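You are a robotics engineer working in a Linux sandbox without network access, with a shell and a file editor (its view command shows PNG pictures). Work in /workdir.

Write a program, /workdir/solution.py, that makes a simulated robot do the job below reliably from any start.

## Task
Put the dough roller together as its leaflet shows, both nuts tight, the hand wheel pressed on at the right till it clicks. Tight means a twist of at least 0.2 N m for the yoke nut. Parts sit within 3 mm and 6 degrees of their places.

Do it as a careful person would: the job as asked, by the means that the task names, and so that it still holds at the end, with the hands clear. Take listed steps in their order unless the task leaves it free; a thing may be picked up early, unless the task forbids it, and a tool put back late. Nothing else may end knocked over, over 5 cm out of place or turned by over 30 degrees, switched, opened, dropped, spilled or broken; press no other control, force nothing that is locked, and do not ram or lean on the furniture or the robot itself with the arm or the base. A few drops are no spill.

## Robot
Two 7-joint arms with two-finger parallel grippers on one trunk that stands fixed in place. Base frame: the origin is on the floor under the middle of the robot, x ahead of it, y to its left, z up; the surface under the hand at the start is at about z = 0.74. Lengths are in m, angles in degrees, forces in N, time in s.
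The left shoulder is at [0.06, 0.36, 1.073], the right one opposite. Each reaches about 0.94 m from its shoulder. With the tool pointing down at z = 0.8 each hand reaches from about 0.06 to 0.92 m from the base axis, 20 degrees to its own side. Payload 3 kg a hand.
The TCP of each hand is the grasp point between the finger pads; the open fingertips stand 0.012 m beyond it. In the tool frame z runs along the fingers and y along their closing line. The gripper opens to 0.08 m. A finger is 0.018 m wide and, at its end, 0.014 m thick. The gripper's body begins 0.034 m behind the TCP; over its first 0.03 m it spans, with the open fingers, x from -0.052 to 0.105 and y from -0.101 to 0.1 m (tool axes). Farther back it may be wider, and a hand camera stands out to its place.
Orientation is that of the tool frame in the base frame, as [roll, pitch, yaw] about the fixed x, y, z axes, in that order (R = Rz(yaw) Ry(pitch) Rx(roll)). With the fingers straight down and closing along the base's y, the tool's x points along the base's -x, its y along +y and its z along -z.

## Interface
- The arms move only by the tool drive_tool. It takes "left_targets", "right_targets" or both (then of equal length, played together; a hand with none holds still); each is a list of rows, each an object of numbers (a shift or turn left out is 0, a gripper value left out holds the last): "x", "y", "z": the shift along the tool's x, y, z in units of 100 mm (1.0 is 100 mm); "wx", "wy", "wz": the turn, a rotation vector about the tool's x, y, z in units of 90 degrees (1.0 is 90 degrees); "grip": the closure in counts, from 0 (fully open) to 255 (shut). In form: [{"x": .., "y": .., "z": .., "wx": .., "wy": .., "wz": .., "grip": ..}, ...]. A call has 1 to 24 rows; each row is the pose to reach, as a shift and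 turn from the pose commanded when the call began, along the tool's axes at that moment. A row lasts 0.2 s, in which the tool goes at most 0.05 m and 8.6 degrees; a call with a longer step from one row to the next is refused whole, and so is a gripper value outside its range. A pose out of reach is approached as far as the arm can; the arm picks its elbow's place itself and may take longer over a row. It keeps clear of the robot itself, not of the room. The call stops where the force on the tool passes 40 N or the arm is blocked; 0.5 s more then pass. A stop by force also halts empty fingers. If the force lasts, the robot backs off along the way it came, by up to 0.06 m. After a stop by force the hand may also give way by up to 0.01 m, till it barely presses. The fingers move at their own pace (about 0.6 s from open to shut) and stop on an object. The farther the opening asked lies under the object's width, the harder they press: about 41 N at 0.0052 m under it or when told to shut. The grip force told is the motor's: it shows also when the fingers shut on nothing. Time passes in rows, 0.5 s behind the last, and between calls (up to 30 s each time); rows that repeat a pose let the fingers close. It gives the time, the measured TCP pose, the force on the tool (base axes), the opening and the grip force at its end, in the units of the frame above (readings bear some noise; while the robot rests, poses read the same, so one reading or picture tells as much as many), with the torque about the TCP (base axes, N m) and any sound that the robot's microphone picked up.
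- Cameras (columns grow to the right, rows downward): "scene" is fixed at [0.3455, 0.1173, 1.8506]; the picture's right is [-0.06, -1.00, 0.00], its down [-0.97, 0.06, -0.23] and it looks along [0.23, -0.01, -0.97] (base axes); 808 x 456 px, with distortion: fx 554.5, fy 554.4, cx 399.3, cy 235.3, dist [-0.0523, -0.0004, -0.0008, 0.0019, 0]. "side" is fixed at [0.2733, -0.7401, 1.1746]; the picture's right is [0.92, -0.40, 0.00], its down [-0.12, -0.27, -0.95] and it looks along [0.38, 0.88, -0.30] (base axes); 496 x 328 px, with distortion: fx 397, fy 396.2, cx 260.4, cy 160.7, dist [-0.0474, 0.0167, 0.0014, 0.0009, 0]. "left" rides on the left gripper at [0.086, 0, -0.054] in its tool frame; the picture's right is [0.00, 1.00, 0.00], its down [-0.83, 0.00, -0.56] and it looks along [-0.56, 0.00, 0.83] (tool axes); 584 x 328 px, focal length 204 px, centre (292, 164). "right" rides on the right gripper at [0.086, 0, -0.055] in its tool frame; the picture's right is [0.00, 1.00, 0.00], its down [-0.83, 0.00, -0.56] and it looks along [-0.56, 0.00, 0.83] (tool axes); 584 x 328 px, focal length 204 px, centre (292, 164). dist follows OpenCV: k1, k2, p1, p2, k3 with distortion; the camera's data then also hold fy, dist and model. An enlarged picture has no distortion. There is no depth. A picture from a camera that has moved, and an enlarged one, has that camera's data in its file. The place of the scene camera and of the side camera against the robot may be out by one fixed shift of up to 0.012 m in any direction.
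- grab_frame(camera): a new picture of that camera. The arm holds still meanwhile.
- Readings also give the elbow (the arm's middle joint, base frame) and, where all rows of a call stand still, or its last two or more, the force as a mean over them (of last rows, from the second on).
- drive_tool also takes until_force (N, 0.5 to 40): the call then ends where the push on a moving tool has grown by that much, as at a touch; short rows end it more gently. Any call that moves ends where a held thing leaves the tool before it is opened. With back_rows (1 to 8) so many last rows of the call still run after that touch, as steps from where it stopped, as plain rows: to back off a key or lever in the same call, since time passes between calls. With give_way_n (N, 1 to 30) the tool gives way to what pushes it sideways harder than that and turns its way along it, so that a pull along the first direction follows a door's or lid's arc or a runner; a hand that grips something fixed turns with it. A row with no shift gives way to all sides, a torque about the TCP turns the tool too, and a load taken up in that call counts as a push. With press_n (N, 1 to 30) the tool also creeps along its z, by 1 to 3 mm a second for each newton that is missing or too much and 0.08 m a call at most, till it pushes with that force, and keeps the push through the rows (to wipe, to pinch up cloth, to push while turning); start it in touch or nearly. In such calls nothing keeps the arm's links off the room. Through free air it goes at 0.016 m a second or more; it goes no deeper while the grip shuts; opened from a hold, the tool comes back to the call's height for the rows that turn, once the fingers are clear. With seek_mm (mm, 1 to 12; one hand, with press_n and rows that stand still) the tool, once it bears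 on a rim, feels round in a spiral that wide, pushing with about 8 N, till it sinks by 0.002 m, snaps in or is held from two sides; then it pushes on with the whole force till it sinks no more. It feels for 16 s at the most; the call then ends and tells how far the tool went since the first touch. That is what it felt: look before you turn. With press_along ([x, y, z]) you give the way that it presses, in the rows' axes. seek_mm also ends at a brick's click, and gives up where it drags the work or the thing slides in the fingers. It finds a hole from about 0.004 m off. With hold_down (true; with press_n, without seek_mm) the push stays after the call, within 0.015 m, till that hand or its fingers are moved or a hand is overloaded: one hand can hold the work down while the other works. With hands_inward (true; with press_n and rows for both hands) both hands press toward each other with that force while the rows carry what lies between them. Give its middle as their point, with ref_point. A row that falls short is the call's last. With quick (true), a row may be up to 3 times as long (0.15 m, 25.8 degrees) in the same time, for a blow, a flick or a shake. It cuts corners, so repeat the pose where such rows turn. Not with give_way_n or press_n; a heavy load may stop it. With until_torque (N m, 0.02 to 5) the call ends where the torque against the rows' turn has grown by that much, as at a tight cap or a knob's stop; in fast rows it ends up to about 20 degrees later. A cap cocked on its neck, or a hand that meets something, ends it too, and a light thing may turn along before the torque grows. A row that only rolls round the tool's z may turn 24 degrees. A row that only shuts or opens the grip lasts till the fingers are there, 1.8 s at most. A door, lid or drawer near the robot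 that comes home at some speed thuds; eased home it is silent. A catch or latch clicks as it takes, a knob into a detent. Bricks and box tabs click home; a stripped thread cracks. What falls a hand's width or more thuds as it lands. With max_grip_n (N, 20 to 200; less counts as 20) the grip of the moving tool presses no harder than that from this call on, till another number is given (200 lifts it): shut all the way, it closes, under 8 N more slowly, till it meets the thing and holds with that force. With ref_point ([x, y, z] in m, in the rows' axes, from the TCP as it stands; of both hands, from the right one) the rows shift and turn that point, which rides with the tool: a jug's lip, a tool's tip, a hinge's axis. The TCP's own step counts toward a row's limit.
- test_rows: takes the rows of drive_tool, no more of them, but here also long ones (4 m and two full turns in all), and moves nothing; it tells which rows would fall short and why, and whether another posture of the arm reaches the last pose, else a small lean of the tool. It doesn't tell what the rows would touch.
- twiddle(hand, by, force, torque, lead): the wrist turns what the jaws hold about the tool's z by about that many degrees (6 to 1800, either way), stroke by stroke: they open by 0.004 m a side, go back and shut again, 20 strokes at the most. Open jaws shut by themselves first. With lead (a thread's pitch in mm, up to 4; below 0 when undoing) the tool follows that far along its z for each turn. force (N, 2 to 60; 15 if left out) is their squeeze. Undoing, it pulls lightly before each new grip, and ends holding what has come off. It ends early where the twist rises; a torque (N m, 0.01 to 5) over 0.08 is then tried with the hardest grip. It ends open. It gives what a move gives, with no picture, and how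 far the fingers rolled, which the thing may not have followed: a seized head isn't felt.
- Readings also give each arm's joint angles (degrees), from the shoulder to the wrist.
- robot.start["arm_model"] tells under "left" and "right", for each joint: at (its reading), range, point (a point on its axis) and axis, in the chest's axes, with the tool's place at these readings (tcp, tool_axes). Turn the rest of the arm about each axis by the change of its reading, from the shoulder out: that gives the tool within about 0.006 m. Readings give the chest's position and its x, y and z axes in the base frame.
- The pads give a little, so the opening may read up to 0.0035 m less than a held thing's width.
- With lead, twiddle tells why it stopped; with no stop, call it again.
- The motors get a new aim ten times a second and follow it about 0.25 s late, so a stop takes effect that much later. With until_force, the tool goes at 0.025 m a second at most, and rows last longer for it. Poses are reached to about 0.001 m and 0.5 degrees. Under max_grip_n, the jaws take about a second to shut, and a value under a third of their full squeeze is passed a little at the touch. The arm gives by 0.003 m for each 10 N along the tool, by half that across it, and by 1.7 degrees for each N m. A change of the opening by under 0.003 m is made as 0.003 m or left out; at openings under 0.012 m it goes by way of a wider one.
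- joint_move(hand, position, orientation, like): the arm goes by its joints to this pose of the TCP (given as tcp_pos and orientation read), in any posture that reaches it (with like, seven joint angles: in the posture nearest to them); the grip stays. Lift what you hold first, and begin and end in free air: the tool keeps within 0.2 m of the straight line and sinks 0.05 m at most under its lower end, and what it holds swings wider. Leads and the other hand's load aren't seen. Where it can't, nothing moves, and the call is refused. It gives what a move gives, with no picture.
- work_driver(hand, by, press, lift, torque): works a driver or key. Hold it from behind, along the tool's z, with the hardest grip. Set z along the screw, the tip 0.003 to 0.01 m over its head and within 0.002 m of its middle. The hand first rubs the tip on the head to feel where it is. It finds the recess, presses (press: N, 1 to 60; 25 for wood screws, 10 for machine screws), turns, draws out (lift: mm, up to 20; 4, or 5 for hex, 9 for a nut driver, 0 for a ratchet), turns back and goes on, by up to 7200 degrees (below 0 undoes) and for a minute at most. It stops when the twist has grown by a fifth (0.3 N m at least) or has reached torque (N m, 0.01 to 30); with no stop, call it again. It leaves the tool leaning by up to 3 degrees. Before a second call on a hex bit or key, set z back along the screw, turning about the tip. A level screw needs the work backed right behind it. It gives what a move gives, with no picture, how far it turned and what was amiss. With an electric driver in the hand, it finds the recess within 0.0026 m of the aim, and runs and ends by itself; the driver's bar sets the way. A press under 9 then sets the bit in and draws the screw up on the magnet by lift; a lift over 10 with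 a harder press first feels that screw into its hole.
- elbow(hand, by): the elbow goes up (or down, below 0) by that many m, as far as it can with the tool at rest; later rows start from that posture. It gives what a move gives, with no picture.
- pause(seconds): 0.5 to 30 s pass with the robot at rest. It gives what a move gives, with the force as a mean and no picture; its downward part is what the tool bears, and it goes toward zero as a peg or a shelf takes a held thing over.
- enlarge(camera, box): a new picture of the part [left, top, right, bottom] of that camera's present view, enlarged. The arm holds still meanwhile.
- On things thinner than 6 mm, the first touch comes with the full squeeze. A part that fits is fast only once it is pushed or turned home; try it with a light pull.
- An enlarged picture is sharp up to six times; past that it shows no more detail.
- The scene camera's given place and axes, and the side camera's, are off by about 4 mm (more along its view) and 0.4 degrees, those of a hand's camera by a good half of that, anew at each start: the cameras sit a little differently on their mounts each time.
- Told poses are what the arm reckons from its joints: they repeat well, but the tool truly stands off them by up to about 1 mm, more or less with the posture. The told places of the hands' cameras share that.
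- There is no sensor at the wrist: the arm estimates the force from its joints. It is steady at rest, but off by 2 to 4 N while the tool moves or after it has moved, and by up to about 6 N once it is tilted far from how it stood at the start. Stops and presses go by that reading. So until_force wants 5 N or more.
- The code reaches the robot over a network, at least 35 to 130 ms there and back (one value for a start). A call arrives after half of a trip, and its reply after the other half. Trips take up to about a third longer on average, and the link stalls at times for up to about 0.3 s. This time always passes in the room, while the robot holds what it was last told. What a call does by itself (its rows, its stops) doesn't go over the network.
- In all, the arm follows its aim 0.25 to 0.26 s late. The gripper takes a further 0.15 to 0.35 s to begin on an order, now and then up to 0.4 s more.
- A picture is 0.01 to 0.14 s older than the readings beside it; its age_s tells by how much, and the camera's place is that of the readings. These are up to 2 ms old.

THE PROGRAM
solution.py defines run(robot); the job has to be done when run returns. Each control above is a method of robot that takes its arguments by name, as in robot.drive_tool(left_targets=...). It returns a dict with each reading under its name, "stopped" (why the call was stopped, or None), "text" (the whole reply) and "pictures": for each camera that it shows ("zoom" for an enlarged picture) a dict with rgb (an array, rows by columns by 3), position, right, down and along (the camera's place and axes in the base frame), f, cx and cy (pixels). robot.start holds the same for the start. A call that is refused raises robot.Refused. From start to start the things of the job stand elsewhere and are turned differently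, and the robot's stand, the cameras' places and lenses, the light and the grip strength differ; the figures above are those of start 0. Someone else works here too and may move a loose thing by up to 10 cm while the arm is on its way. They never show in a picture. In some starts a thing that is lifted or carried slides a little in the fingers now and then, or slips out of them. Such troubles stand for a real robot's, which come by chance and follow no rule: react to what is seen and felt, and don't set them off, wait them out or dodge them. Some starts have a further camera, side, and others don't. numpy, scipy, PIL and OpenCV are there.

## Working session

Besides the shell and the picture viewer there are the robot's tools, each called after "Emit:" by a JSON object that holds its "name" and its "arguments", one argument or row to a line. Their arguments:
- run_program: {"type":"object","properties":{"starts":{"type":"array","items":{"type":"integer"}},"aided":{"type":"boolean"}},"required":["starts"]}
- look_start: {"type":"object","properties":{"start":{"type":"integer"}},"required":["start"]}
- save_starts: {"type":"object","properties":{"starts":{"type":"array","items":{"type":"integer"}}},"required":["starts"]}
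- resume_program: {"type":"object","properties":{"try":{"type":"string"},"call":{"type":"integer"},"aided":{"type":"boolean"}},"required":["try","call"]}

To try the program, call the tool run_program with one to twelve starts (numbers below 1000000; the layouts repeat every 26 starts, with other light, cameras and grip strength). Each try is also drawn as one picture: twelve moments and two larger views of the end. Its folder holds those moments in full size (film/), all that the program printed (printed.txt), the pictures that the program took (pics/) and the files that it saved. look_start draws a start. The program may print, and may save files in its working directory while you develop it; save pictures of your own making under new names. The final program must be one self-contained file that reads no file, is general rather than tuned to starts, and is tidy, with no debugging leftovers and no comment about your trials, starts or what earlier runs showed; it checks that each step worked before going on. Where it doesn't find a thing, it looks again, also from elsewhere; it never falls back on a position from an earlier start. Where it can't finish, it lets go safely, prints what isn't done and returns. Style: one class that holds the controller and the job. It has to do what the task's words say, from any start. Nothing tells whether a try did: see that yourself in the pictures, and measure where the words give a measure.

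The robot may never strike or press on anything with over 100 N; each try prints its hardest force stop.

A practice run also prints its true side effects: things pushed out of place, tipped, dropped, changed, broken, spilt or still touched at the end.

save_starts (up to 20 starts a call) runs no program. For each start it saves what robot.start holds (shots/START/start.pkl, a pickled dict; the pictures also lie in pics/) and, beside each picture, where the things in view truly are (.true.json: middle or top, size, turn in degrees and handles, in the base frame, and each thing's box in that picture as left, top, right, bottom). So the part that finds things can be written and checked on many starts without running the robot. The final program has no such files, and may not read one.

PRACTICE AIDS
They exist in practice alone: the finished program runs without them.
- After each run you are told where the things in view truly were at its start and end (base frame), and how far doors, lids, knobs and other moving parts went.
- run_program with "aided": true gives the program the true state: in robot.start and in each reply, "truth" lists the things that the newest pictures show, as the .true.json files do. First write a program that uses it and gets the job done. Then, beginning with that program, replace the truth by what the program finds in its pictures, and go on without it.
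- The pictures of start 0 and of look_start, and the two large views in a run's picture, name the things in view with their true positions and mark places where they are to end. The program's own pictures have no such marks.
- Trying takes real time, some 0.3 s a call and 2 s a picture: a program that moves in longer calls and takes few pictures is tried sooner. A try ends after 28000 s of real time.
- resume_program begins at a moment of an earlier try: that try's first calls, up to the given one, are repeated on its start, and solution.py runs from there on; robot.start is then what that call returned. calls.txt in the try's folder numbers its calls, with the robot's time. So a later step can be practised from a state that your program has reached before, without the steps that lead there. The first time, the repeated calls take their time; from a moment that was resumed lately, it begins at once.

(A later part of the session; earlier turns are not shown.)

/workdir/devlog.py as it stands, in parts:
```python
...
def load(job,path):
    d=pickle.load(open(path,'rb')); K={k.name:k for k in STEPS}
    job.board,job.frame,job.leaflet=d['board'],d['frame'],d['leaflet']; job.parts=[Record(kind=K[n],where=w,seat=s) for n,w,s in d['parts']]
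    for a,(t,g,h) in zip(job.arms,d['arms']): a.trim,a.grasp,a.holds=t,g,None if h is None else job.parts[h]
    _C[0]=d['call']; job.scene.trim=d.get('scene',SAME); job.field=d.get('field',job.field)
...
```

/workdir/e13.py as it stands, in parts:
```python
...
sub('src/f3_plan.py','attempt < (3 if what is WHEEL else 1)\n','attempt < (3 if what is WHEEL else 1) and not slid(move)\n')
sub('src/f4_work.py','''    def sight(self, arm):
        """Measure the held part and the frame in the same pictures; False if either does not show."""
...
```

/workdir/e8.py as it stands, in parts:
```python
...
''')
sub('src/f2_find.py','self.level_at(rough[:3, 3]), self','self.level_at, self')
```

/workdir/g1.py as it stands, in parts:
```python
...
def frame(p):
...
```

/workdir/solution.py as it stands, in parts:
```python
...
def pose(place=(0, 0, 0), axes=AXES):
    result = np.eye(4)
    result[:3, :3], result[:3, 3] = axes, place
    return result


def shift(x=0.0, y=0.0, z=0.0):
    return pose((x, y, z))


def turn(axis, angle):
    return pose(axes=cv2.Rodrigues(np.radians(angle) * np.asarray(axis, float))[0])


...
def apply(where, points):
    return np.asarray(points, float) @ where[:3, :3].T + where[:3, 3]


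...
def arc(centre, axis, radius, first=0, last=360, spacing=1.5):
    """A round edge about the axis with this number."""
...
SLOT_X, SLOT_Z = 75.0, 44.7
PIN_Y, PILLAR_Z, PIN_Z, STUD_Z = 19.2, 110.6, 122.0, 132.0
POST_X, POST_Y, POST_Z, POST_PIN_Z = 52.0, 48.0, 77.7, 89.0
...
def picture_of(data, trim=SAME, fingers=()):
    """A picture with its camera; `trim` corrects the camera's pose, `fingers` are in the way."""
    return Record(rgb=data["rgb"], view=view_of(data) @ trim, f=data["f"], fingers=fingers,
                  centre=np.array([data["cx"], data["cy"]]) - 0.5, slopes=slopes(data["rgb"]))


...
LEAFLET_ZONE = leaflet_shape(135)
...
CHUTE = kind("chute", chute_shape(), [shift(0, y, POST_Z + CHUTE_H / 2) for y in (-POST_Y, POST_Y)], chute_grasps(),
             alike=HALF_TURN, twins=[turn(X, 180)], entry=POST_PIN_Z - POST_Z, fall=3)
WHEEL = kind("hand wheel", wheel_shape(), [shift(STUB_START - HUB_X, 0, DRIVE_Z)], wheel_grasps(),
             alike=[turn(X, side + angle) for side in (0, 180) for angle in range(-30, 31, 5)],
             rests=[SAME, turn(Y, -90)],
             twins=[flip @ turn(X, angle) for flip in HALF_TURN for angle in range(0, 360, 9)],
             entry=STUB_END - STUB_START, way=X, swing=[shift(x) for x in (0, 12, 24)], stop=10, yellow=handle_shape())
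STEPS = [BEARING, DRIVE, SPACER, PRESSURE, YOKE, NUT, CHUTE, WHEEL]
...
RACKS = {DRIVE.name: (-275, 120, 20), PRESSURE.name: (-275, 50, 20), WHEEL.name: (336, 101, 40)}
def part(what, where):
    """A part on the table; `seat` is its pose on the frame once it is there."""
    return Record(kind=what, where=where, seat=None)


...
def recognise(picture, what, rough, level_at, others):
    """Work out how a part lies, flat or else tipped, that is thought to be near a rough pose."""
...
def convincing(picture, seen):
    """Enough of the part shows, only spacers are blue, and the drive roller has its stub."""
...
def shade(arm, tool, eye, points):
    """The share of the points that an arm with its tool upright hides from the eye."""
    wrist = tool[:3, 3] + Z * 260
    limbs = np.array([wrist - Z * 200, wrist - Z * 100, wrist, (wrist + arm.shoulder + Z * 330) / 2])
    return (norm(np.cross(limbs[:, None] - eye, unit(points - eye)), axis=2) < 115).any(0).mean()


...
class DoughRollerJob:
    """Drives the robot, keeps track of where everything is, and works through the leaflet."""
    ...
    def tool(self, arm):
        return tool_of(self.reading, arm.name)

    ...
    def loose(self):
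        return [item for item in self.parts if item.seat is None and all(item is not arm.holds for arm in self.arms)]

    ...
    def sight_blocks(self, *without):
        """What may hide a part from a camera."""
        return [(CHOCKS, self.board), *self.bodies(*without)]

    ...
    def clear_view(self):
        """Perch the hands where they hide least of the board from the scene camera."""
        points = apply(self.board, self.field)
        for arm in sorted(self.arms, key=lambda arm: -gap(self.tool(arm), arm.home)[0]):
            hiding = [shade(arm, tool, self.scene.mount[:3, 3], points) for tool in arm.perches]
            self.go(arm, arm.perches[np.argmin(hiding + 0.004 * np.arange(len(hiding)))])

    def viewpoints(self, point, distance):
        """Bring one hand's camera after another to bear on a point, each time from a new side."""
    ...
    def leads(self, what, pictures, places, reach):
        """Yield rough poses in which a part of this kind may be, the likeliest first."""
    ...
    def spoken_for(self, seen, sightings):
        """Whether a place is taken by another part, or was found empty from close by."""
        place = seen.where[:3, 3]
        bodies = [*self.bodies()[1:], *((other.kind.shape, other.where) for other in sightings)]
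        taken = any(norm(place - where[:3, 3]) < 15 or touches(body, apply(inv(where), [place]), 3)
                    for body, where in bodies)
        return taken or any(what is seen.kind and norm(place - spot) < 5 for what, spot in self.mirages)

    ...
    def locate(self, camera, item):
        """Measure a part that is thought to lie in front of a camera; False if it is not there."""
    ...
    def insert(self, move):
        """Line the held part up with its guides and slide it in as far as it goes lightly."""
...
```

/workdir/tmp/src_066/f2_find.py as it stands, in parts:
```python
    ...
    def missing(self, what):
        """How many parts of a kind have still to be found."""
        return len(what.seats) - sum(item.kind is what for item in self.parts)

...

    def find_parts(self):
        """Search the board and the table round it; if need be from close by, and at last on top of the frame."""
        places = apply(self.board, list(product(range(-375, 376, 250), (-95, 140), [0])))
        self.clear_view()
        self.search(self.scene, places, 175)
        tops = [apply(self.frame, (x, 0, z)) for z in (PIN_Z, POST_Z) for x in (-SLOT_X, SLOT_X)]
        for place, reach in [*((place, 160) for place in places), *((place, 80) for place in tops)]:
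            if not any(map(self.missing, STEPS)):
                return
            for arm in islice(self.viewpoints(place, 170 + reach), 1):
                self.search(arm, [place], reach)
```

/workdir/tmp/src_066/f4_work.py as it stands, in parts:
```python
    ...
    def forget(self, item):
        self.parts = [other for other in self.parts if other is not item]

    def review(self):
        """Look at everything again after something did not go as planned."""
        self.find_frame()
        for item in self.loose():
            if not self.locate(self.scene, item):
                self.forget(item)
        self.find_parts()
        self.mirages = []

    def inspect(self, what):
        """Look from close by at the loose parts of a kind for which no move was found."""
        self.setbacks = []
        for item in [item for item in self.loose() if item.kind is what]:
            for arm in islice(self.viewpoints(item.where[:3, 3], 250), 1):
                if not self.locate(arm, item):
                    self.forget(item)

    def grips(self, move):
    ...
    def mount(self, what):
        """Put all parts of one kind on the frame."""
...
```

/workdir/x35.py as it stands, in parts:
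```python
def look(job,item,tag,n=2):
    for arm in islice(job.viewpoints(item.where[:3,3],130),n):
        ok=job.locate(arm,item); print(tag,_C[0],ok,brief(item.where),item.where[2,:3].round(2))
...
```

View /workdir/tmp/m110.png

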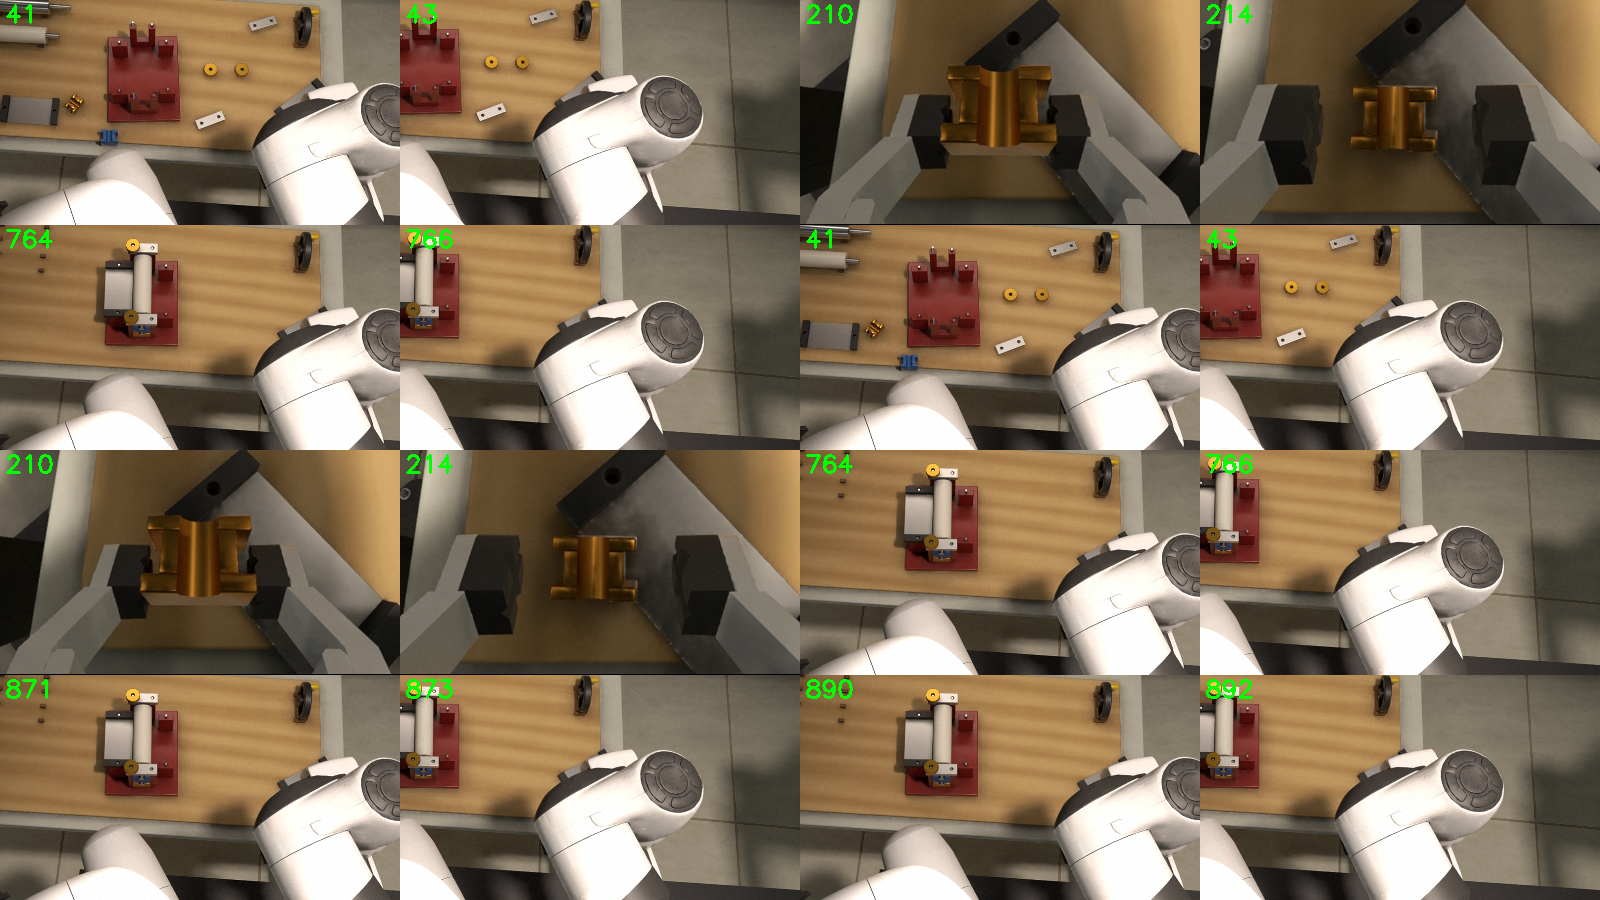

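```bash
cd /workdir; grep -n -A22 "^def shade" src/e_space.py; grep -n -B3 -A12 "perches" src/e_space.py src/f1_robot.py | head -90; sed -n 1,60p src/f1_robot.py; cat emu.py | head -70; awk '{print $1,$2,$4}' runs/066_start110/calls.txt | sed -n '1,150p' | awk '{ if ($3==p) {c++} else { if (p!="") printf "%s(%ss):%s x%d | ", s,t,p,c; p=$3; s=$1; t=$2; c=1 } } END {print s,p,c}'
```

```text
177:def shade(arm, tool, eye, points):
178-    """The share of the points that an arm with its tool upright hides from the eye."""
179-    wrist = tool[:3, 3] + Z * 260
180-    limbs = np.array([wrist - Z * 200, wrist - Z * 100, wrist, (wrist + arm.shoulder + Z * 330) / 2])
181-    return (norm(np.cross(limbs[:, None] - eye, unit(points - eye)), axis=2) < 115).any(0).mean()
182-
183-
184-def posture(arm, tools):
185-    """How the arm stands at tool poses with its elbow up, and where the balls of its wrist are."""
186-    along = tools[..., :3, 2]
187-    hub = tools[..., :3, 3] - arm.drop * along - arm.shoulder
188-    roll_axis = unit(hub + Z * 200)
189-    for _ in range(5):
190-        outward = unit(roll_axis - along * dot(roll_axis, along)[..., None])
191-        wrist = hub - arm.crank * outward
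192-        stretch = np.sqrt(dot(wrist, wrist))[..., None]
193-        way = wrist / stretch
194-        near = (arm.upper ** 2 - arm.fore ** 2 + stretch ** 2) / (2 * stretch)
195-        elbow = near * way + np.sqrt(excess(arm.upper ** 2, near ** 2)) * unit(Z - way * way[..., 2:])
196-        forearm, hinge = unit(wrist - elbow), unit(np.cross(Z, wrist))
197-        roll_axis = unit(forearm + arm.kink * np.cross(hinge, forearm))
198-    across = np.cross(outward, along)
199-    twist = np.degrees(np.arctan2(dot(outward, tools[..., :3, 1]), -dot(outward, tools[..., :3, 0])))
src/e_space.py-150-    hand = np.array(model["tcp"]) * 1000 - points[5]
src/e_space.py-151-    drop = hand @ model["tool_axes"][2]
src/e_space.py-152-    shoulder = points[0] + np.array(start["chest position"]) * 1000
src/e_space.py:153:    perches = [pose(shoulder + Z * 100) @ turn(Z, -side * angle) @ shift(275) @ DOWN for angle in range(-12, 73, 12)]
src/e_space.py-154-    kink = np.tan(np.arccos(abs(unit(points[5] - points[3]) @ model["axis"][4])))
src/e_space.py:155:    return Record(**vars(camera_of(start, name)), shoulder=shoulder, perches=perches, home=perches[0],
src/e_space.py-156-                  upper=norm(points[3] - points[0]), fore=norm(points[5] - points[3]),
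src/e_space.py-157-                  kink=kink, drop=drop, crank=np.sqrt(hand @ hand - drop ** 2),
src/e_space.py-158-                  joints=list(zip(points, model["axis"], model["at"])),
src/e_space.py-159-                  twists=np.sort(side * np.array(model["range"][6])),
src/e_space.py-160-                  aim=tool_of(start, name), holds=None, grasp=None, width=0.0)
src/e_space.py-161-
src/e_space.py-162-
src/e_space.py-163-def hand_motion(arm, angles):
src/e_space.py-164-    """How the hand moves from where the arm's model has it when the joints go to these angles."""
src/e_space.py-165-    result = SAME
src/e_space.py-166-    for (point, axis, told), angle in zip(arm.joints, angles):
src/e_space.py-167-        result = result @ pose(point) @ turn(axis, angle - told) @ pose(-point)
--
src/f1_robot.py-198-        """Perch the hands where they hide least of the board from the scene camera."""
src/f1_robot.py-199-        points = apply(self.board, self.field)
src/f1_robot.py-200-        for arm in sorted(self.arms, key=lambda arm: -gap(self.tool(arm), arm.home)[0]):
src/f1_robot.py:201:            hiding = [shade(arm, tool, self.scene.mount[:3, 3], points) for tool in arm.perches]
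src/f1_robot.py:202:            self.go(arm, arm.perches[np.argmin(hiding + 0.004 * np.arange(len(hiding)))])
src/f1_robot.py-203-
src/f1_robot.py-204-    def viewpoints(self, point, distance):
src/f1_robot.py-205-        """Bring one hand's camera after another to bear on a point, each time from a new side."""
src/f1_robot.py-206-        attitudes = np.array([turn(Z, yaw) @ turn(Y, lean) @ DOWN
src/f1_robot.py-207-                              for yaw, lean in product(range(0, 360, 15), (-12, 0, 14))])
src/f1_robot.py-208-        cameras = attitudes @ self.arms[0].mount
src/f1_robot.py-209-        tools = np.array([pose(point - camera[:3, 2] * distance - camera[:3, 3]) for camera in cameras]) @ attitudes
src/f1_robot.py-210-        ground, points = self.ground(), hand_points(80)
src/f1_robot.py-211-        blocked = [0 if headroom(ground, apply(tool, points))[-1] > 25 else np.inf for tool in tools]
src/f1_robot.py-212-        costs = np.array([strain(arm, tools, ground) + blocked + (np.inf if arm.holds else 0) for arm in self.arms])
src/f1_robot.py-213-        while np.isfinite(costs.min()):
src/f1_robot.py-214-            side, index = np.unravel_index(costs.argmin(), costs.shape)
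# -------------------------------------------------------------------------------------- the job

TABLE_Z = 740
HOVER = 70  # how far over a grasp the hand stops to look
RELEASE = 5  # how much wider the fingers open to let go
SEATED = 2.2  # how far from its seat a part may be seen to sit
THREAD_START, PITCH = 6.0, 1.0  # how far over its seat a nut takes the thread, and how far it sinks in a turn
STROKE = 192  # the longest stroke round a nut
SNUG, TIGHT = 0.25, 0.35  # N m that end a stroke: once the nut should be down, and before
# Sideways offsets with which a part is offered to its guides, one after another.
OFFSETS = np.array([(0, 0), (0, 0)] + [(radius * np.cos(angle), radius * np.sin(angle))
                                       for radius, first in ((0.8, 0), (1.4, 45), (1.9, 0))
                                       for angle in np.radians(first + np.array((0, 180, 90, 270)))])


class DoughRollerJob:
    """Drives the robot, keeps track of where everything is, and works through the leaflet."""

    def __init__(self, robot):
        self.robot = robot
        self.reading = robot.start
        self.arms = [arm_of(robot.start, name) for name in ("left", "right")]
        self.scene = camera_of(robot.start, "scene")
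        # Till they are found, board, frame and leaflet are taken to be where the scene camera points.
        overview = picture_of(robot.start["pictures"]["scene"])
        self.board = self.frame = pose(on_level(overview, self.scene.centre, TABLE_Z + BOARD_SIZE[2]))
        self.leaflet = LEAFLET_ZONE, self.board
        self.field = np.vstack([arc((0, 0, 0), 2, radius, spacing=40)[:, :3] for radius in (60, 150, 250)])
        self.parts = []
        self.mirages = []  # places where a part was looked for in vain from close by
        self.setbacks = []  # tool poses at which an arm has failed
        self.sounds = ""

    # -- readings and motion

    def call(self, control, **arguments):
        """Use one of the robot's controls, and keep its readings and what was heard."""
        reply = getattr(self.robot, control)(**arguments)
        if "left_tcp_pos" in reply:
            self.reading = reply
        self.sounds += str(reply.get("heard", ""))
        return reply

    def tool(self, arm):
        return tool_of(self.reading, arm.name)

    def width(self, arm):
        return self.reading[arm.name + "_width"] * 1000

    def joints(self, arm):
        return np.array(self.reading[arm.name + "_joint angles"])

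    def force(self, arm):
        return np.array(self.reading[arm.name + "_wrist_force"])

    def held_pose(self, arm):
        return self.tool(arm) @ inv(arm.grasp)

    def drive(self, arm, poses, stride=45, settle=True, **options):
        """Move the tool through poses; False if it was stopped.
from off import *
SV={int(p.split('start')[1].split('/')[0])%26:p for p in glob.glob('/workdir/runs/01[78]_start*/survey.pkl')}
class Fake:
    """scene-only robot made of stored tiles"""
    def __init__(s,n):
        s.d=d=pickle.load(open(SV[n],'rb')); s.start=d['start']; s.n=0
        s.tiles=[dict(t,rgb=cv2.imdecode(t['rgb'],1)) for t in d['tiles']]
    def enlarge(s,camera,box):
        assert camera=='scene'; s.n+=1
        c=s.start['pictures']['scene']; k=c['dist'][0]
        def und(p):
            q=(np.array(p,float)-(c['cx'],c['cy']))/c['f']; x=q
            for _ in range(4): x=q/(1+k*x@x)
            return x
        a,b=und(box[:2]),und(box[2:]); f=min(808/(b-a)[0],455/(b-a)[1]); m=(a+b)/2; cx,cy=404-f*m[0],227.5-f*m[1]
        out=None
        for t in [s.d['wide'],*s.tiles]:
            r=f/t['f']; img=t['rgb']
            if r<0.8: img=cv2.GaussianBlur(img,(0,0),0.35/r)
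            M=np.array([[r,0,cx-.5-r*(t['cx']-.5)],[0,r,cy-.5-r*(t['cy']-.5)]])
            if out is None:
                out=cv2.warpAffine(img,M,(808,455),flags=cv2.INTER_CUBIC,borderMode=cv2.BORDER_REPLICATE); base=out.astype(np.float32); 
                if r<1.15: break
                continue
            w=cv2.warpAffine(img,M,(808,455),flags=cv2.INTER_CUBIC); k_=cv2.erode(cv2.warpAffine(np.ones(img.shape[:2],np.uint8),M,(808,455),flags=cv2.INTER_NEAREST),np.ones((5,5)))>0
            if k_.sum()>100:
                g=(base[k_].mean(0)/w[k_].mean(0)); out[k_]=np.clip(w[k_]*g,0,255)
        return dict(text='',pictures=dict(zoom=dict(s.d['wide'],rgb=out,f=f,cx=cx,cy=cy)))
def emu_job(n):
    job=DoughRollerJob(Fake(n)); job.clear_view=lambda p:None; job.make_way=lambda a:None; job.in_reach=lambda *a:True; job.travel=lambda *a:False
    return job
def truths(job): return list({(t['name'],tuple(t['centre'])):t for t in job.robot.d['truth']}.values())
if __name__=='__main__':
    mont([pickle.load(open(SV[n],'rb'))['first']['rgb'][...,::-1] for n in range(13) if n!=6],3,'v/m.png',0.6)
1(0.1s):enlarge x2 | 3(3.0s):drive_tool x2 | 5(6.8s):joint_move x1 | 6(8.1s):drive_tool x2 | 8(11.7s):joint_move x1 | 9(13.8s):drive_tool x1 | 10(15.3s):joint_move x1 | 11(15.4s):enlarge x4 | 15(16.7s):test_rows x1 | 16(19.0s):drive_tool x1 | 17(20.9s):joint_move x1 | 18(23.2s):drive_tool x1 | 19(24.9s):joint_move x1 | 20(26.1s):drive_tool x1 | 21(26.3s):enlarge x1 | 22(28.6s):drive_tool x1 | 23(29.9s):joint_move x1 | 24(32.2s):drive_tool x1 | 25(34.2s):joint_move x1 | 26(35.2s):drive_tool x1 | 27(35.4s):enlarge x53 | 80(73.6s):test_rows x1 | 81(75.9s):drive_tool x2 | 83(80.0s):joint_move x1 | 84(82.2s):drive_tool x1 | 85(83.7s):joint_move x1 | 86(85.9s):drive_tool x2 | 88(86.9s):enlarge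 x11 | 99(100.3s):test_rows x1 | 100(102.6s):drive_tool x2 | 102(103.6s):enlarge x11 | 113(115.0s):test_rows x2 | 115(116.0s):drive_tool x4 | 119(121.8s):enlarge x1 | 120(123.2s):drive_tool x4 | 124(129.4s):test_rows x1 | 125(131.8s):drive_tool x1 | 126(133.2s):joint_move x1 | 127(134.3s):drive_tool x1 | 128(134.4s):enlarge x2 | 130(137.6s):drive_tool x1 | 131(137.8s):enlarge x2 | 133(140.3s):drive_tool x5 | 138(148.2s):enlarge x1 | 139(151.3s):test_rows x2 | 141(152.4s):drive_tool x4 | 145(159.0s):joint_move x1 | 146(159.2s):enlarge x1 | 147 drive_tool 4
```

```bash
cd /workdir; export OMP_NUM_THREADS=1; ls runs/066_start110/film | head -20; cat runs/066_start110/pics/764_zoom.json; echo; grep -n -A12 "^def picture_of" solution.py; grep -n -A10 "def bodies\|def fitted\|def loose" solution.py; python3 - <<'E'
import pickle,glob
f=sorted(glob.glob('/workdir/runs/065_start98/state*.pkl'))[-1]
import sys; sys.path.insert(0,'/workdir')
try:
    d=pickle.load(open(f,'rb')); print(type(d), list(d)[:20]); r=d.get('reading'); print([k for k in r])
except Exception as e: print('err',e)
E
grep -n -A14 "def dump" devlog.py
```

```text
00_0s.png
01_43s.png
02_88s.png
03_126s.png
04_199s.png
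05_306s.png
06_472s.png
07_615s.png
08_761s.png
09_890s.png
10_1098s.png
11_1341s.png
{"position": [-0.0791, 0.3326, 2.14], "right": [0.0617, -0.9981, 0.0], "down": [-0.9332, -0.0577, -0.3548], "along": [0.3541, 0.0219, -0.935], "f": 1394.3, "cx": 310.0, "cy": 131.0, "age_s": 0.109}
340:def picture_of(data, trim=SAME, fingers=()):
341-    """A picture with its camera; `trim` corrects the camera's pose, `fingers` are in the way."""
342-    return Record(rgb=data["rgb"], view=view_of(data) @ trim, f=data["f"], fingers=fingers,
343-                  centre=np.array([data["cx"], data["cy"]]) - 0.5, slopes=slopes(data["rgb"]))
344-
345-
346-def project(picture, points):
347-    """Pixels and depths of points in the base frame."""
348-    local = (np.asarray(points, float) - picture.view[:3, 3]) @ picture.view[:3, :3]
349-    depth = np.maximum(local[..., 2], 1.0)
350-    return local[..., :2] / depth[..., None] * picture.f + picture.centre, depth
351-
352-
1278:    def loose(self):
1279-        return [item for item in self.parts if item.seat is None and all(item is not arm.holds for arm in self.arms)]
1280-
1281:    def fitted(self):
1282-        """The parts on the frame, as shapes with poses in the frame's axes."""
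1283-        return [(item.kind.shape, item.seat) for item in self.parts if item.seat is not None]
1284-
1285:    def bodies(self, *without):
1286-        """The frame and the parts that are not held, as shapes with poses."""
1287-        without = [*without, *(arm.holds for arm in self.arms)]
1288-        return [(FRAME.shape, self.frame)] + [
1289-            (item.kind.shape, item.where if item.seat is None else self.frame @ item.seat)
1290-            for item in self.parts if all(item is not other for other in without)]
1291-
1292-    def sight_blocks(self, *without):
1293-        """What may hide a part from a camera."""
1294-        return [(CHOCKS, self.board), *self.bodies(*without)]
1295-
<class 'dict'> ['board', 'frame', 'leaflet', 'scene', 'field', 'parts', 'arms', 'call']
err 'NoneType' object is not iterable
84:def dump(job,name):
85-    pickle.dump(dict(board=job.board,frame=job.frame,leaflet=job.leaflet,scene=job.scene.trim,field=job.field,parts=[(p.kind.name,p.where,p.seat) for p in job.parts],arms=[(a.trim,a.grasp,None if a.holds is None else [p is a.holds for p in job.parts].index(True)) for a in job.arms],call=_C[0]),open(name,'wb'))
86-def load(job,path):
87-    d=pickle.load(open(path,'rb')); K={k.name:k for k in STEPS}
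88-    job.board,job.frame,job.leaflet=d['board'],d['frame'],d['leaflet']; job.parts=[Record(kind=K[n],where=w,seat=s) for n,w,s in d['parts']]
89-    for a,(t,g,h) in zip(job.arms,d['arms']): a.trim,a.grasp,a.holds=t,g,None if h is None else job.parts[h]
90-    _C[0]=d['call']; job.scene.trim=d.get('scene',SAME); job.field=d.get('field',job.field)
91-def resume(robot,folder,call):
92-    START[0]=pickle.load(open(folder+'/start.pkl','rb')); job=DoughRollerJob(Record(start=START[0])); job.robot=robot; load(job,folder+'/state%04d.pkl'%call)
93-    job.call('pause',seconds=0.5)
94-    for a in job.arms: a.aim=job.tool(a)
95-    return job
96-def run(robot):
97-    pickle.dump({k:v for k,v in robot.start.items() if k!='truth'},open('start.pkl','wb'))
98-    START[0]=robot.start; job=DoughRollerJob(robot); t=time.time()
```

```bash
cd /workdir; export OMP_NUM_THREADS=1; cat > t64.py <<'E'
import json,sys,cv2,numpy as np
from solution import *
R='runs/066_start110/pics/'
def pic(n):
    j=json.load(open(R+'%03d_zoom.json'%n)); j['rgb']=cv2.imread(R+'%03d_zoom.png'%n)[...,::-1].copy()
    return picture_of(j)
job=DoughRollerJob.__new__(DoughRollerJob)
job.board=pose((443,383,752))@turn(Z,-90); job.frame=pose((415,384,752))@turn(Z,3)
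job.leaflet=LEAFLET_ZONE,job.board@shift(0,175,-12); job.mirages=[]; job.parts=[]
for what in STEPS[:-2]:
    for seat in what.seats: job.parts.append(Record(kind=what,where=job.frame@seat,seat=seat))
job.parts.append(Record(kind=CHUTE,where=job.frame@CHUTE.seats[1],seat=CHUTE.seats[1]))
job.parts.append(part(WHEEL,job.board@pose(RACKS[WHEEL.name])))
ghosts=[]
for wide,place in ((846,(-125,140,0)),(956,(-125,-95,0)),(830,(-125,-95,0))):
    P=pic(wide); place=apply(job.board,place)
    for k,rough in enumerate(job.leads(CHUTE,[P],[place],160)):
        seen=recognise(P,CHUTE,rough,job.level_at,job.sight_blocks())
        ok=convincing(P,seen) and not job.spoken_for(seen,[])
        print(wide,k,'%.2f/%.0f'%(seen.share,seen.evidence),seen.where[:3,3].round(),seen.where[2,:3].round(2),ok,flush=True)
        if ok: ghosts.append(seen)
for n in (879,970):
    for g in ghosts:
        job.picture=lambda *a:pic(n)
        print(n,g.where[:3,3].round(),job.locate(None,part(CHUTE,g.where)))
E
timeout 150 python3 t64.py
```

```text
Traceback (most recent call last):
  File "/workdir/t64.py", line 17, in <module>
    for k,rough in enumerate(job.leads(CHUTE,[P],[place],160)):
                   ~~~~~~~~~^^^^^^^^^^^^^^^^^^^^^^^^^^^^^^^^^^
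  File "/workdir/solution.py", line 1488, in leads
    known = [(TOWERS, self.frame), (CHOCKS, self.board), self.leaflet, *self.bodies()[1:]]
                                                                        ~~~~~~~~~~~^^
  File "/workdir/solution.py", line 1287, in bodies
    without = [*without, *(arm.holds for arm in self.arms)]
                                                ^^^^^^^^^
AttributeError: 'DoughRollerJob' object has no attribute 'arms'. Did you mean: 'parts'?
```

```bash
cd /workdir; export OMP_NUM_THREADS=1; sed -i 's/job.mirages=\[\];/job.mirages=[]; job.arms=[];/' t64.py; timeout 150 python3 t64.py; grep -l "elbow" runs/0*/printed.txt runs/0*/log.txt 2>/dev/null | head -3; grep -h -m2 "elbow" runs/00[1-5]*/printed.txt 2>/dev/null | cut -c1-500 | head -5
```

```text
846 0 0.29/26 [466. 409. 793.] [ 0.01 -0.31  0.95] False
846 1 0.12/7 [437. 490. 769.] [ 0.08 -0.23 -0.97] False
846 2 0.34/11 [437. 436. 773.] [ 0.01 -0.13 -0.99] False
846 3 0.00/-27 [438. 513. 759.] [ 0.  0. -1.] False
846 4 0.33/15 [436. 435. 773.] [ 0. -0. -1.] False
846 5 0.02/-50 [447. 531. 759.] [-0.  0. -1.] False
846 6 0.06/-8 [537. 434. 759.] [-0. -0. -1.] False
846 7 0.02/-26 [424. 512. 759.] [ 0. -0.  1.] False
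846 8 0.05/-20 [560. 440. 783.] [0.39 0.27 0.88] False
846 9 0.07/-49 [495. 543. 778.] [ 0.31  0.26 -0.91] False
956 0 0.13/-29 [188. 555. 747.] [ 0. -0.  1.] False
956 1 0.19/30 [441. 450. 786.] [-0.13 -0.3   0.94] False
956 2 0.27/12 [213. 641. 766.] [-0.46 -0.   -0.89] False
956 3 0.17/-0 [188. 467. 747.] [-0.01 -0.13  0.99] False
956 4 0.11/7 [236. 495. 757.] [ 0.04 -0.42  0.91] False
956 5 0.07/-40 [409. 540. 774.] [-0.05 -0.25 -0.97] False
956 6 0.35/32 [473. 420. 793.] [-0.28  0.02  0.96] False
956 7 0.06/-27 [464. 525. 772.] [-0.2  -0.18  0.96] False
956 8 0.14/-7 [202. 389. 747.] [-0.  0. -1.] False
956 9 0.12/10 [235. 492. 756.] [ 0.06 -0.42  0.91] False
830 0 0.10/22 [425. 457. 794.] [0.14 0.25 0.96] False
830 1 0.15/-26 [188. 555. 747.] [-0.  0.  1.] False
830 2 0.30/10 [214. 641. 767.] [ 0.47  0.   -0.88] False
830 3 0.02/-45 [424. 529. 759.] [ 0. -0. -1.] False
830 4 0.17/-2 [187. 466. 746.] [-0.03 -0.14  0.99] False
830 5 0.11/7 [236. 479. 757.] [ 0.11 -0.42  0.9 ] False
830 6 0.05/-30 [462. 537. 785.] [-0.27 -0.15  0.95] False
830 7 0.34/32 [473. 421. 793.] [-0.27  0.02  0.96] False
830 8 0.12/-6 [184. 370. 745.] [ 0.08 -0.05  1.  ] False
830 9 0.07/7 [232. 532. 768.] [-0.2  -0.54 -0.81] False
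runs/002_start0/printed.txt
runs/003_start0/printed.txt
runs/021_start4/printed.txt
{'stopped': None, 'text': 'time: 0.0\nleft_tcp_pos: [0.5065, 0.3783, 1.1471]\nleft_orientation: [180.0, 0.0, 180.0]\nleft_wrist_force: [0.0, 0.0, 0.0]\nleft_torque: [0.0, 0.0, 0.0]\nleft_width: 0.08\nleft_grasp_force: 0.2\nleft_joint angles: [-0.2, -20.1, -1.9, 128.7, -0.7, 71.5, -1.7]\nleft_elbow: [0.0282, 0.3631, 1.3979]\nright_tcp_pos: [0.6122, -0.1696, 1.1544]\nright_orientation: [179.9, 0.0, -179.9]\nright_wrist_force: [0.0, 0.0, 0.0]\nright_torque: [0.0, 0.0, 0.0]\nright_width: 0.08\nright
left_elbow: [0.0282, 0.3631, 1.3979]
right_elbow: [-0.115, -0.3751, 1.3491]
```

View /workdir/runs/066_start110/film/01_43s.png

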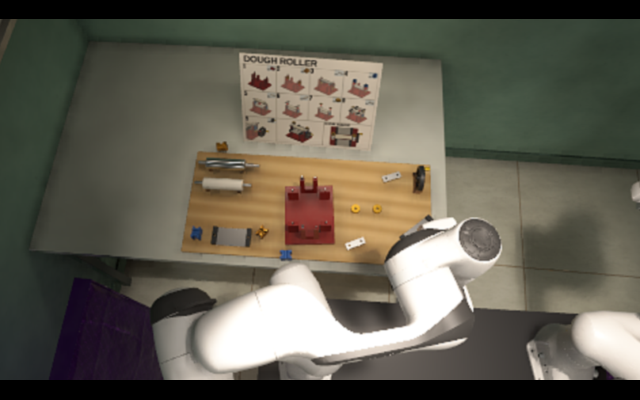

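```bash
cd /workdir; export OMP_NUM_THREADS=1; python3 - <<'E'
import re
p='src/f2_find.py'; s=open(p).read()
old=s[s.index('    def find_parts(self):'):]
new='''    def unseen(self, place):
        """How much of the ground round a place the arms hide from the scene camera."""
        ring = arc(place, 2, 80, spacing=40)[:, :3]
        return sum(shade(arm, self.tool(arm), self.scene.mount[:3, 3], ring) for arm in self.arms)

    def find_parts(self):
        """Search the board and the table round it; if need be from close by, and at last on top of the frame.

        The close search begins where the arms were in the way, and what it finds gets a second look.
        """
        places = apply(self.board, list(product(range(-375, 376, 250), (-95, 140), [0])))
        self.clear_view()
        self.search(self.scene, places, 175)
        places = sorted(places, key=self.unseen, reverse=True)
        tops = [apply(self.frame, (x, 0, z)) for z in (PIN_Z, POST_Z) for x in (-SLOT_X, SLOT_X)]
        for place, reach in [*((place, 160) for place in places), *((place, 80) for place in tops)]:
            if not any(map(self.missing, STEPS)):
                return
            known = len(self.parts)
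            for arm in islice(self.viewpoints(place, 170 + reach), 1):
                self.search(arm, [place], reach)
            for item in self.parts[known:]:
                self.verify(item, 3)

'''
open(p,'w').write(s.replace(old,new))
p='src/f4_work.py'; s=open(p).read()
old='''        for item in [item for item in self.loose() if item.kind is what]:
            for arm in islice(self.viewpoints(item.where[:3, 3], 250), 1):
                if not self.locate(arm, item):
                    self.forget(item)
'''
new='''        for item in [item for item in self.loose() if item.kind is what]:
            self.verify(item, 1)
'''
assert old in s; s=s.replace(old,new)
old='''    def review(self):
'''
new='''    def verify(self, item, sides):
        """Look at a part from close by, from up to so many sides, and forget it if it is not there."""
        if not any(self.locate(arm, item) for arm in islice(self.viewpoints(item.where[:3, 3], 250), sides)):
            self.forget(item)

    def review(self):
'''
s=s.replace(old,new); open(p,'w').write(s)
E
./build.sh; python3 lint.py; diff tmp/solution_066.py solution.py
cat > t65.py <<'E'
import pickle,json,cv2,numpy as np
from solution import *
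st=pickle.load(open('runs/065_start98/start.pkl','rb'))
job=DoughRollerJob(Record(start=st))
job.board=pose((443,383,752))@turn(Z,-90); job.frame=pose((415,384,752))@turn(Z,3)
job.leaflet=LEAFLET_ZONE,job.board@shift(0,175,-12)
job.scene.mount[:3,3]=(-79.1,332.6,2140)
job.field=list(product(range(-420,421,60),range(-180,221,50),[0]))
T={a.name:a.home for a in job.arms}
job.tool=lambda a:T[a.name]
def go(a,g,*k): T[a.name]=g; return True
job.go=job.travel=go
log=[]
def search(cam,places,reach):
    print('search',cam.name,np.round(places[0]),len(places),reach)
    if cam is job.scene:
        for w in STEPS:
            for k in range(len(w.seats)-(w is CHUTE)): job.parts.append(Record(kind=w,where=job.frame@w.seats[k],seat=w.seats[k]))
    else:
        log.append(1); job.parts.append(part(CHUTE,pose((473,421,793)) if len(log)==1 else pose((376,33,759))))
job.search=search
job.locate=lambda a,i:(print('  locate',a.name,i.where[:3,3],T[a.name][:3,3].round()),i.where[1,3]<100)[1]
job.find_parts(); print(job.missing(CHUTE))
job.clear_view(); print([(p[:2].round().tolist(),round(job.unseen(p),2)) for p in apply(job.board,list(product(range(-375,376,250),(-95,140),[0])))])
job.inspect(CHUTE); print(job.missing(CHUTE))
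E
timeout 100 python3 t65.py
```

```text
unused ['__init__']
no doc: ['__init__']
2151 lines
1520a1521,1525
>     def unseen(self, place):
>         """How much of the ground round a place the arms hide from the scene camera."""
>         ring = arc(place, 2, 80, spacing=40)[:, :3]
>         return sum(shade(arm, self.tool(arm), self.scene.mount[:3, 3], ring) for arm in self.arms)
> 
1522c1527,1530
<         """Search the board and the table round it; if need be from close by, and at last on top of the frame."""
---
>         """Search the board and the table round it; if need be from close by, and at last on top of the frame.
> 
>         The close search begins where the arms were in the way, and what it finds gets a second look.
>         """
1525a1534
>         places = sorted(places, key=self.unseen, reverse=True)
1529a1539
>             known = len(self.parts)
1531a1542,1543
>             for item in self.parts[known:]:
>                 self.verify(item, 3)
1773a1786,1790
>     def verify(self, item, sides):
>         """Look at a part from close by, from up to so many sides, and forget it if it is not there."""
>         if not any(self.locate(arm, item) for arm in islice(self.viewpoints(item.where[:3, 3], 250), sides)):
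>             self.forget(item)
> 
1787,1789c1804
<             for arm in islice(self.viewpoints(item.where[:3, 3], 250), 1):
<                 if not self.locate(arm, item):
<                     self.forget(item)
---
>             self.verify(item, 1)
search scene [348. 758. 752.] 8 175
search left [348.   8. 752.] 1 160
  locate left [473. 421. 793.] [419. 421. 946.]
  locate left [473. 421. 793.] [520. 448. 946.]
  locate left [473. 421. 793.] [451. 503. 931.]
search left [348. 258. 752.] 1 160
  locate left [376.  33. 759.] [322.  33. 912.]
0
[([348.0, 758.0], np.float64(0.0)), ([583.0, 758.0], np.float64(0.0)), ([348.0, 508.0], np.float64(0.0)), ([583.0, 508.0], np.float64(0.0)), ([348.0, 258.0], np.float64(0.92)), ([583.0, 258.0], np.float64(0.0)), ([348.0, 8.0], np.float64(1.0)), ([583.0, 8.0], np.float64(0.31))]
  locate left [376.  33. 759.] [322.  33. 912.]
0
```

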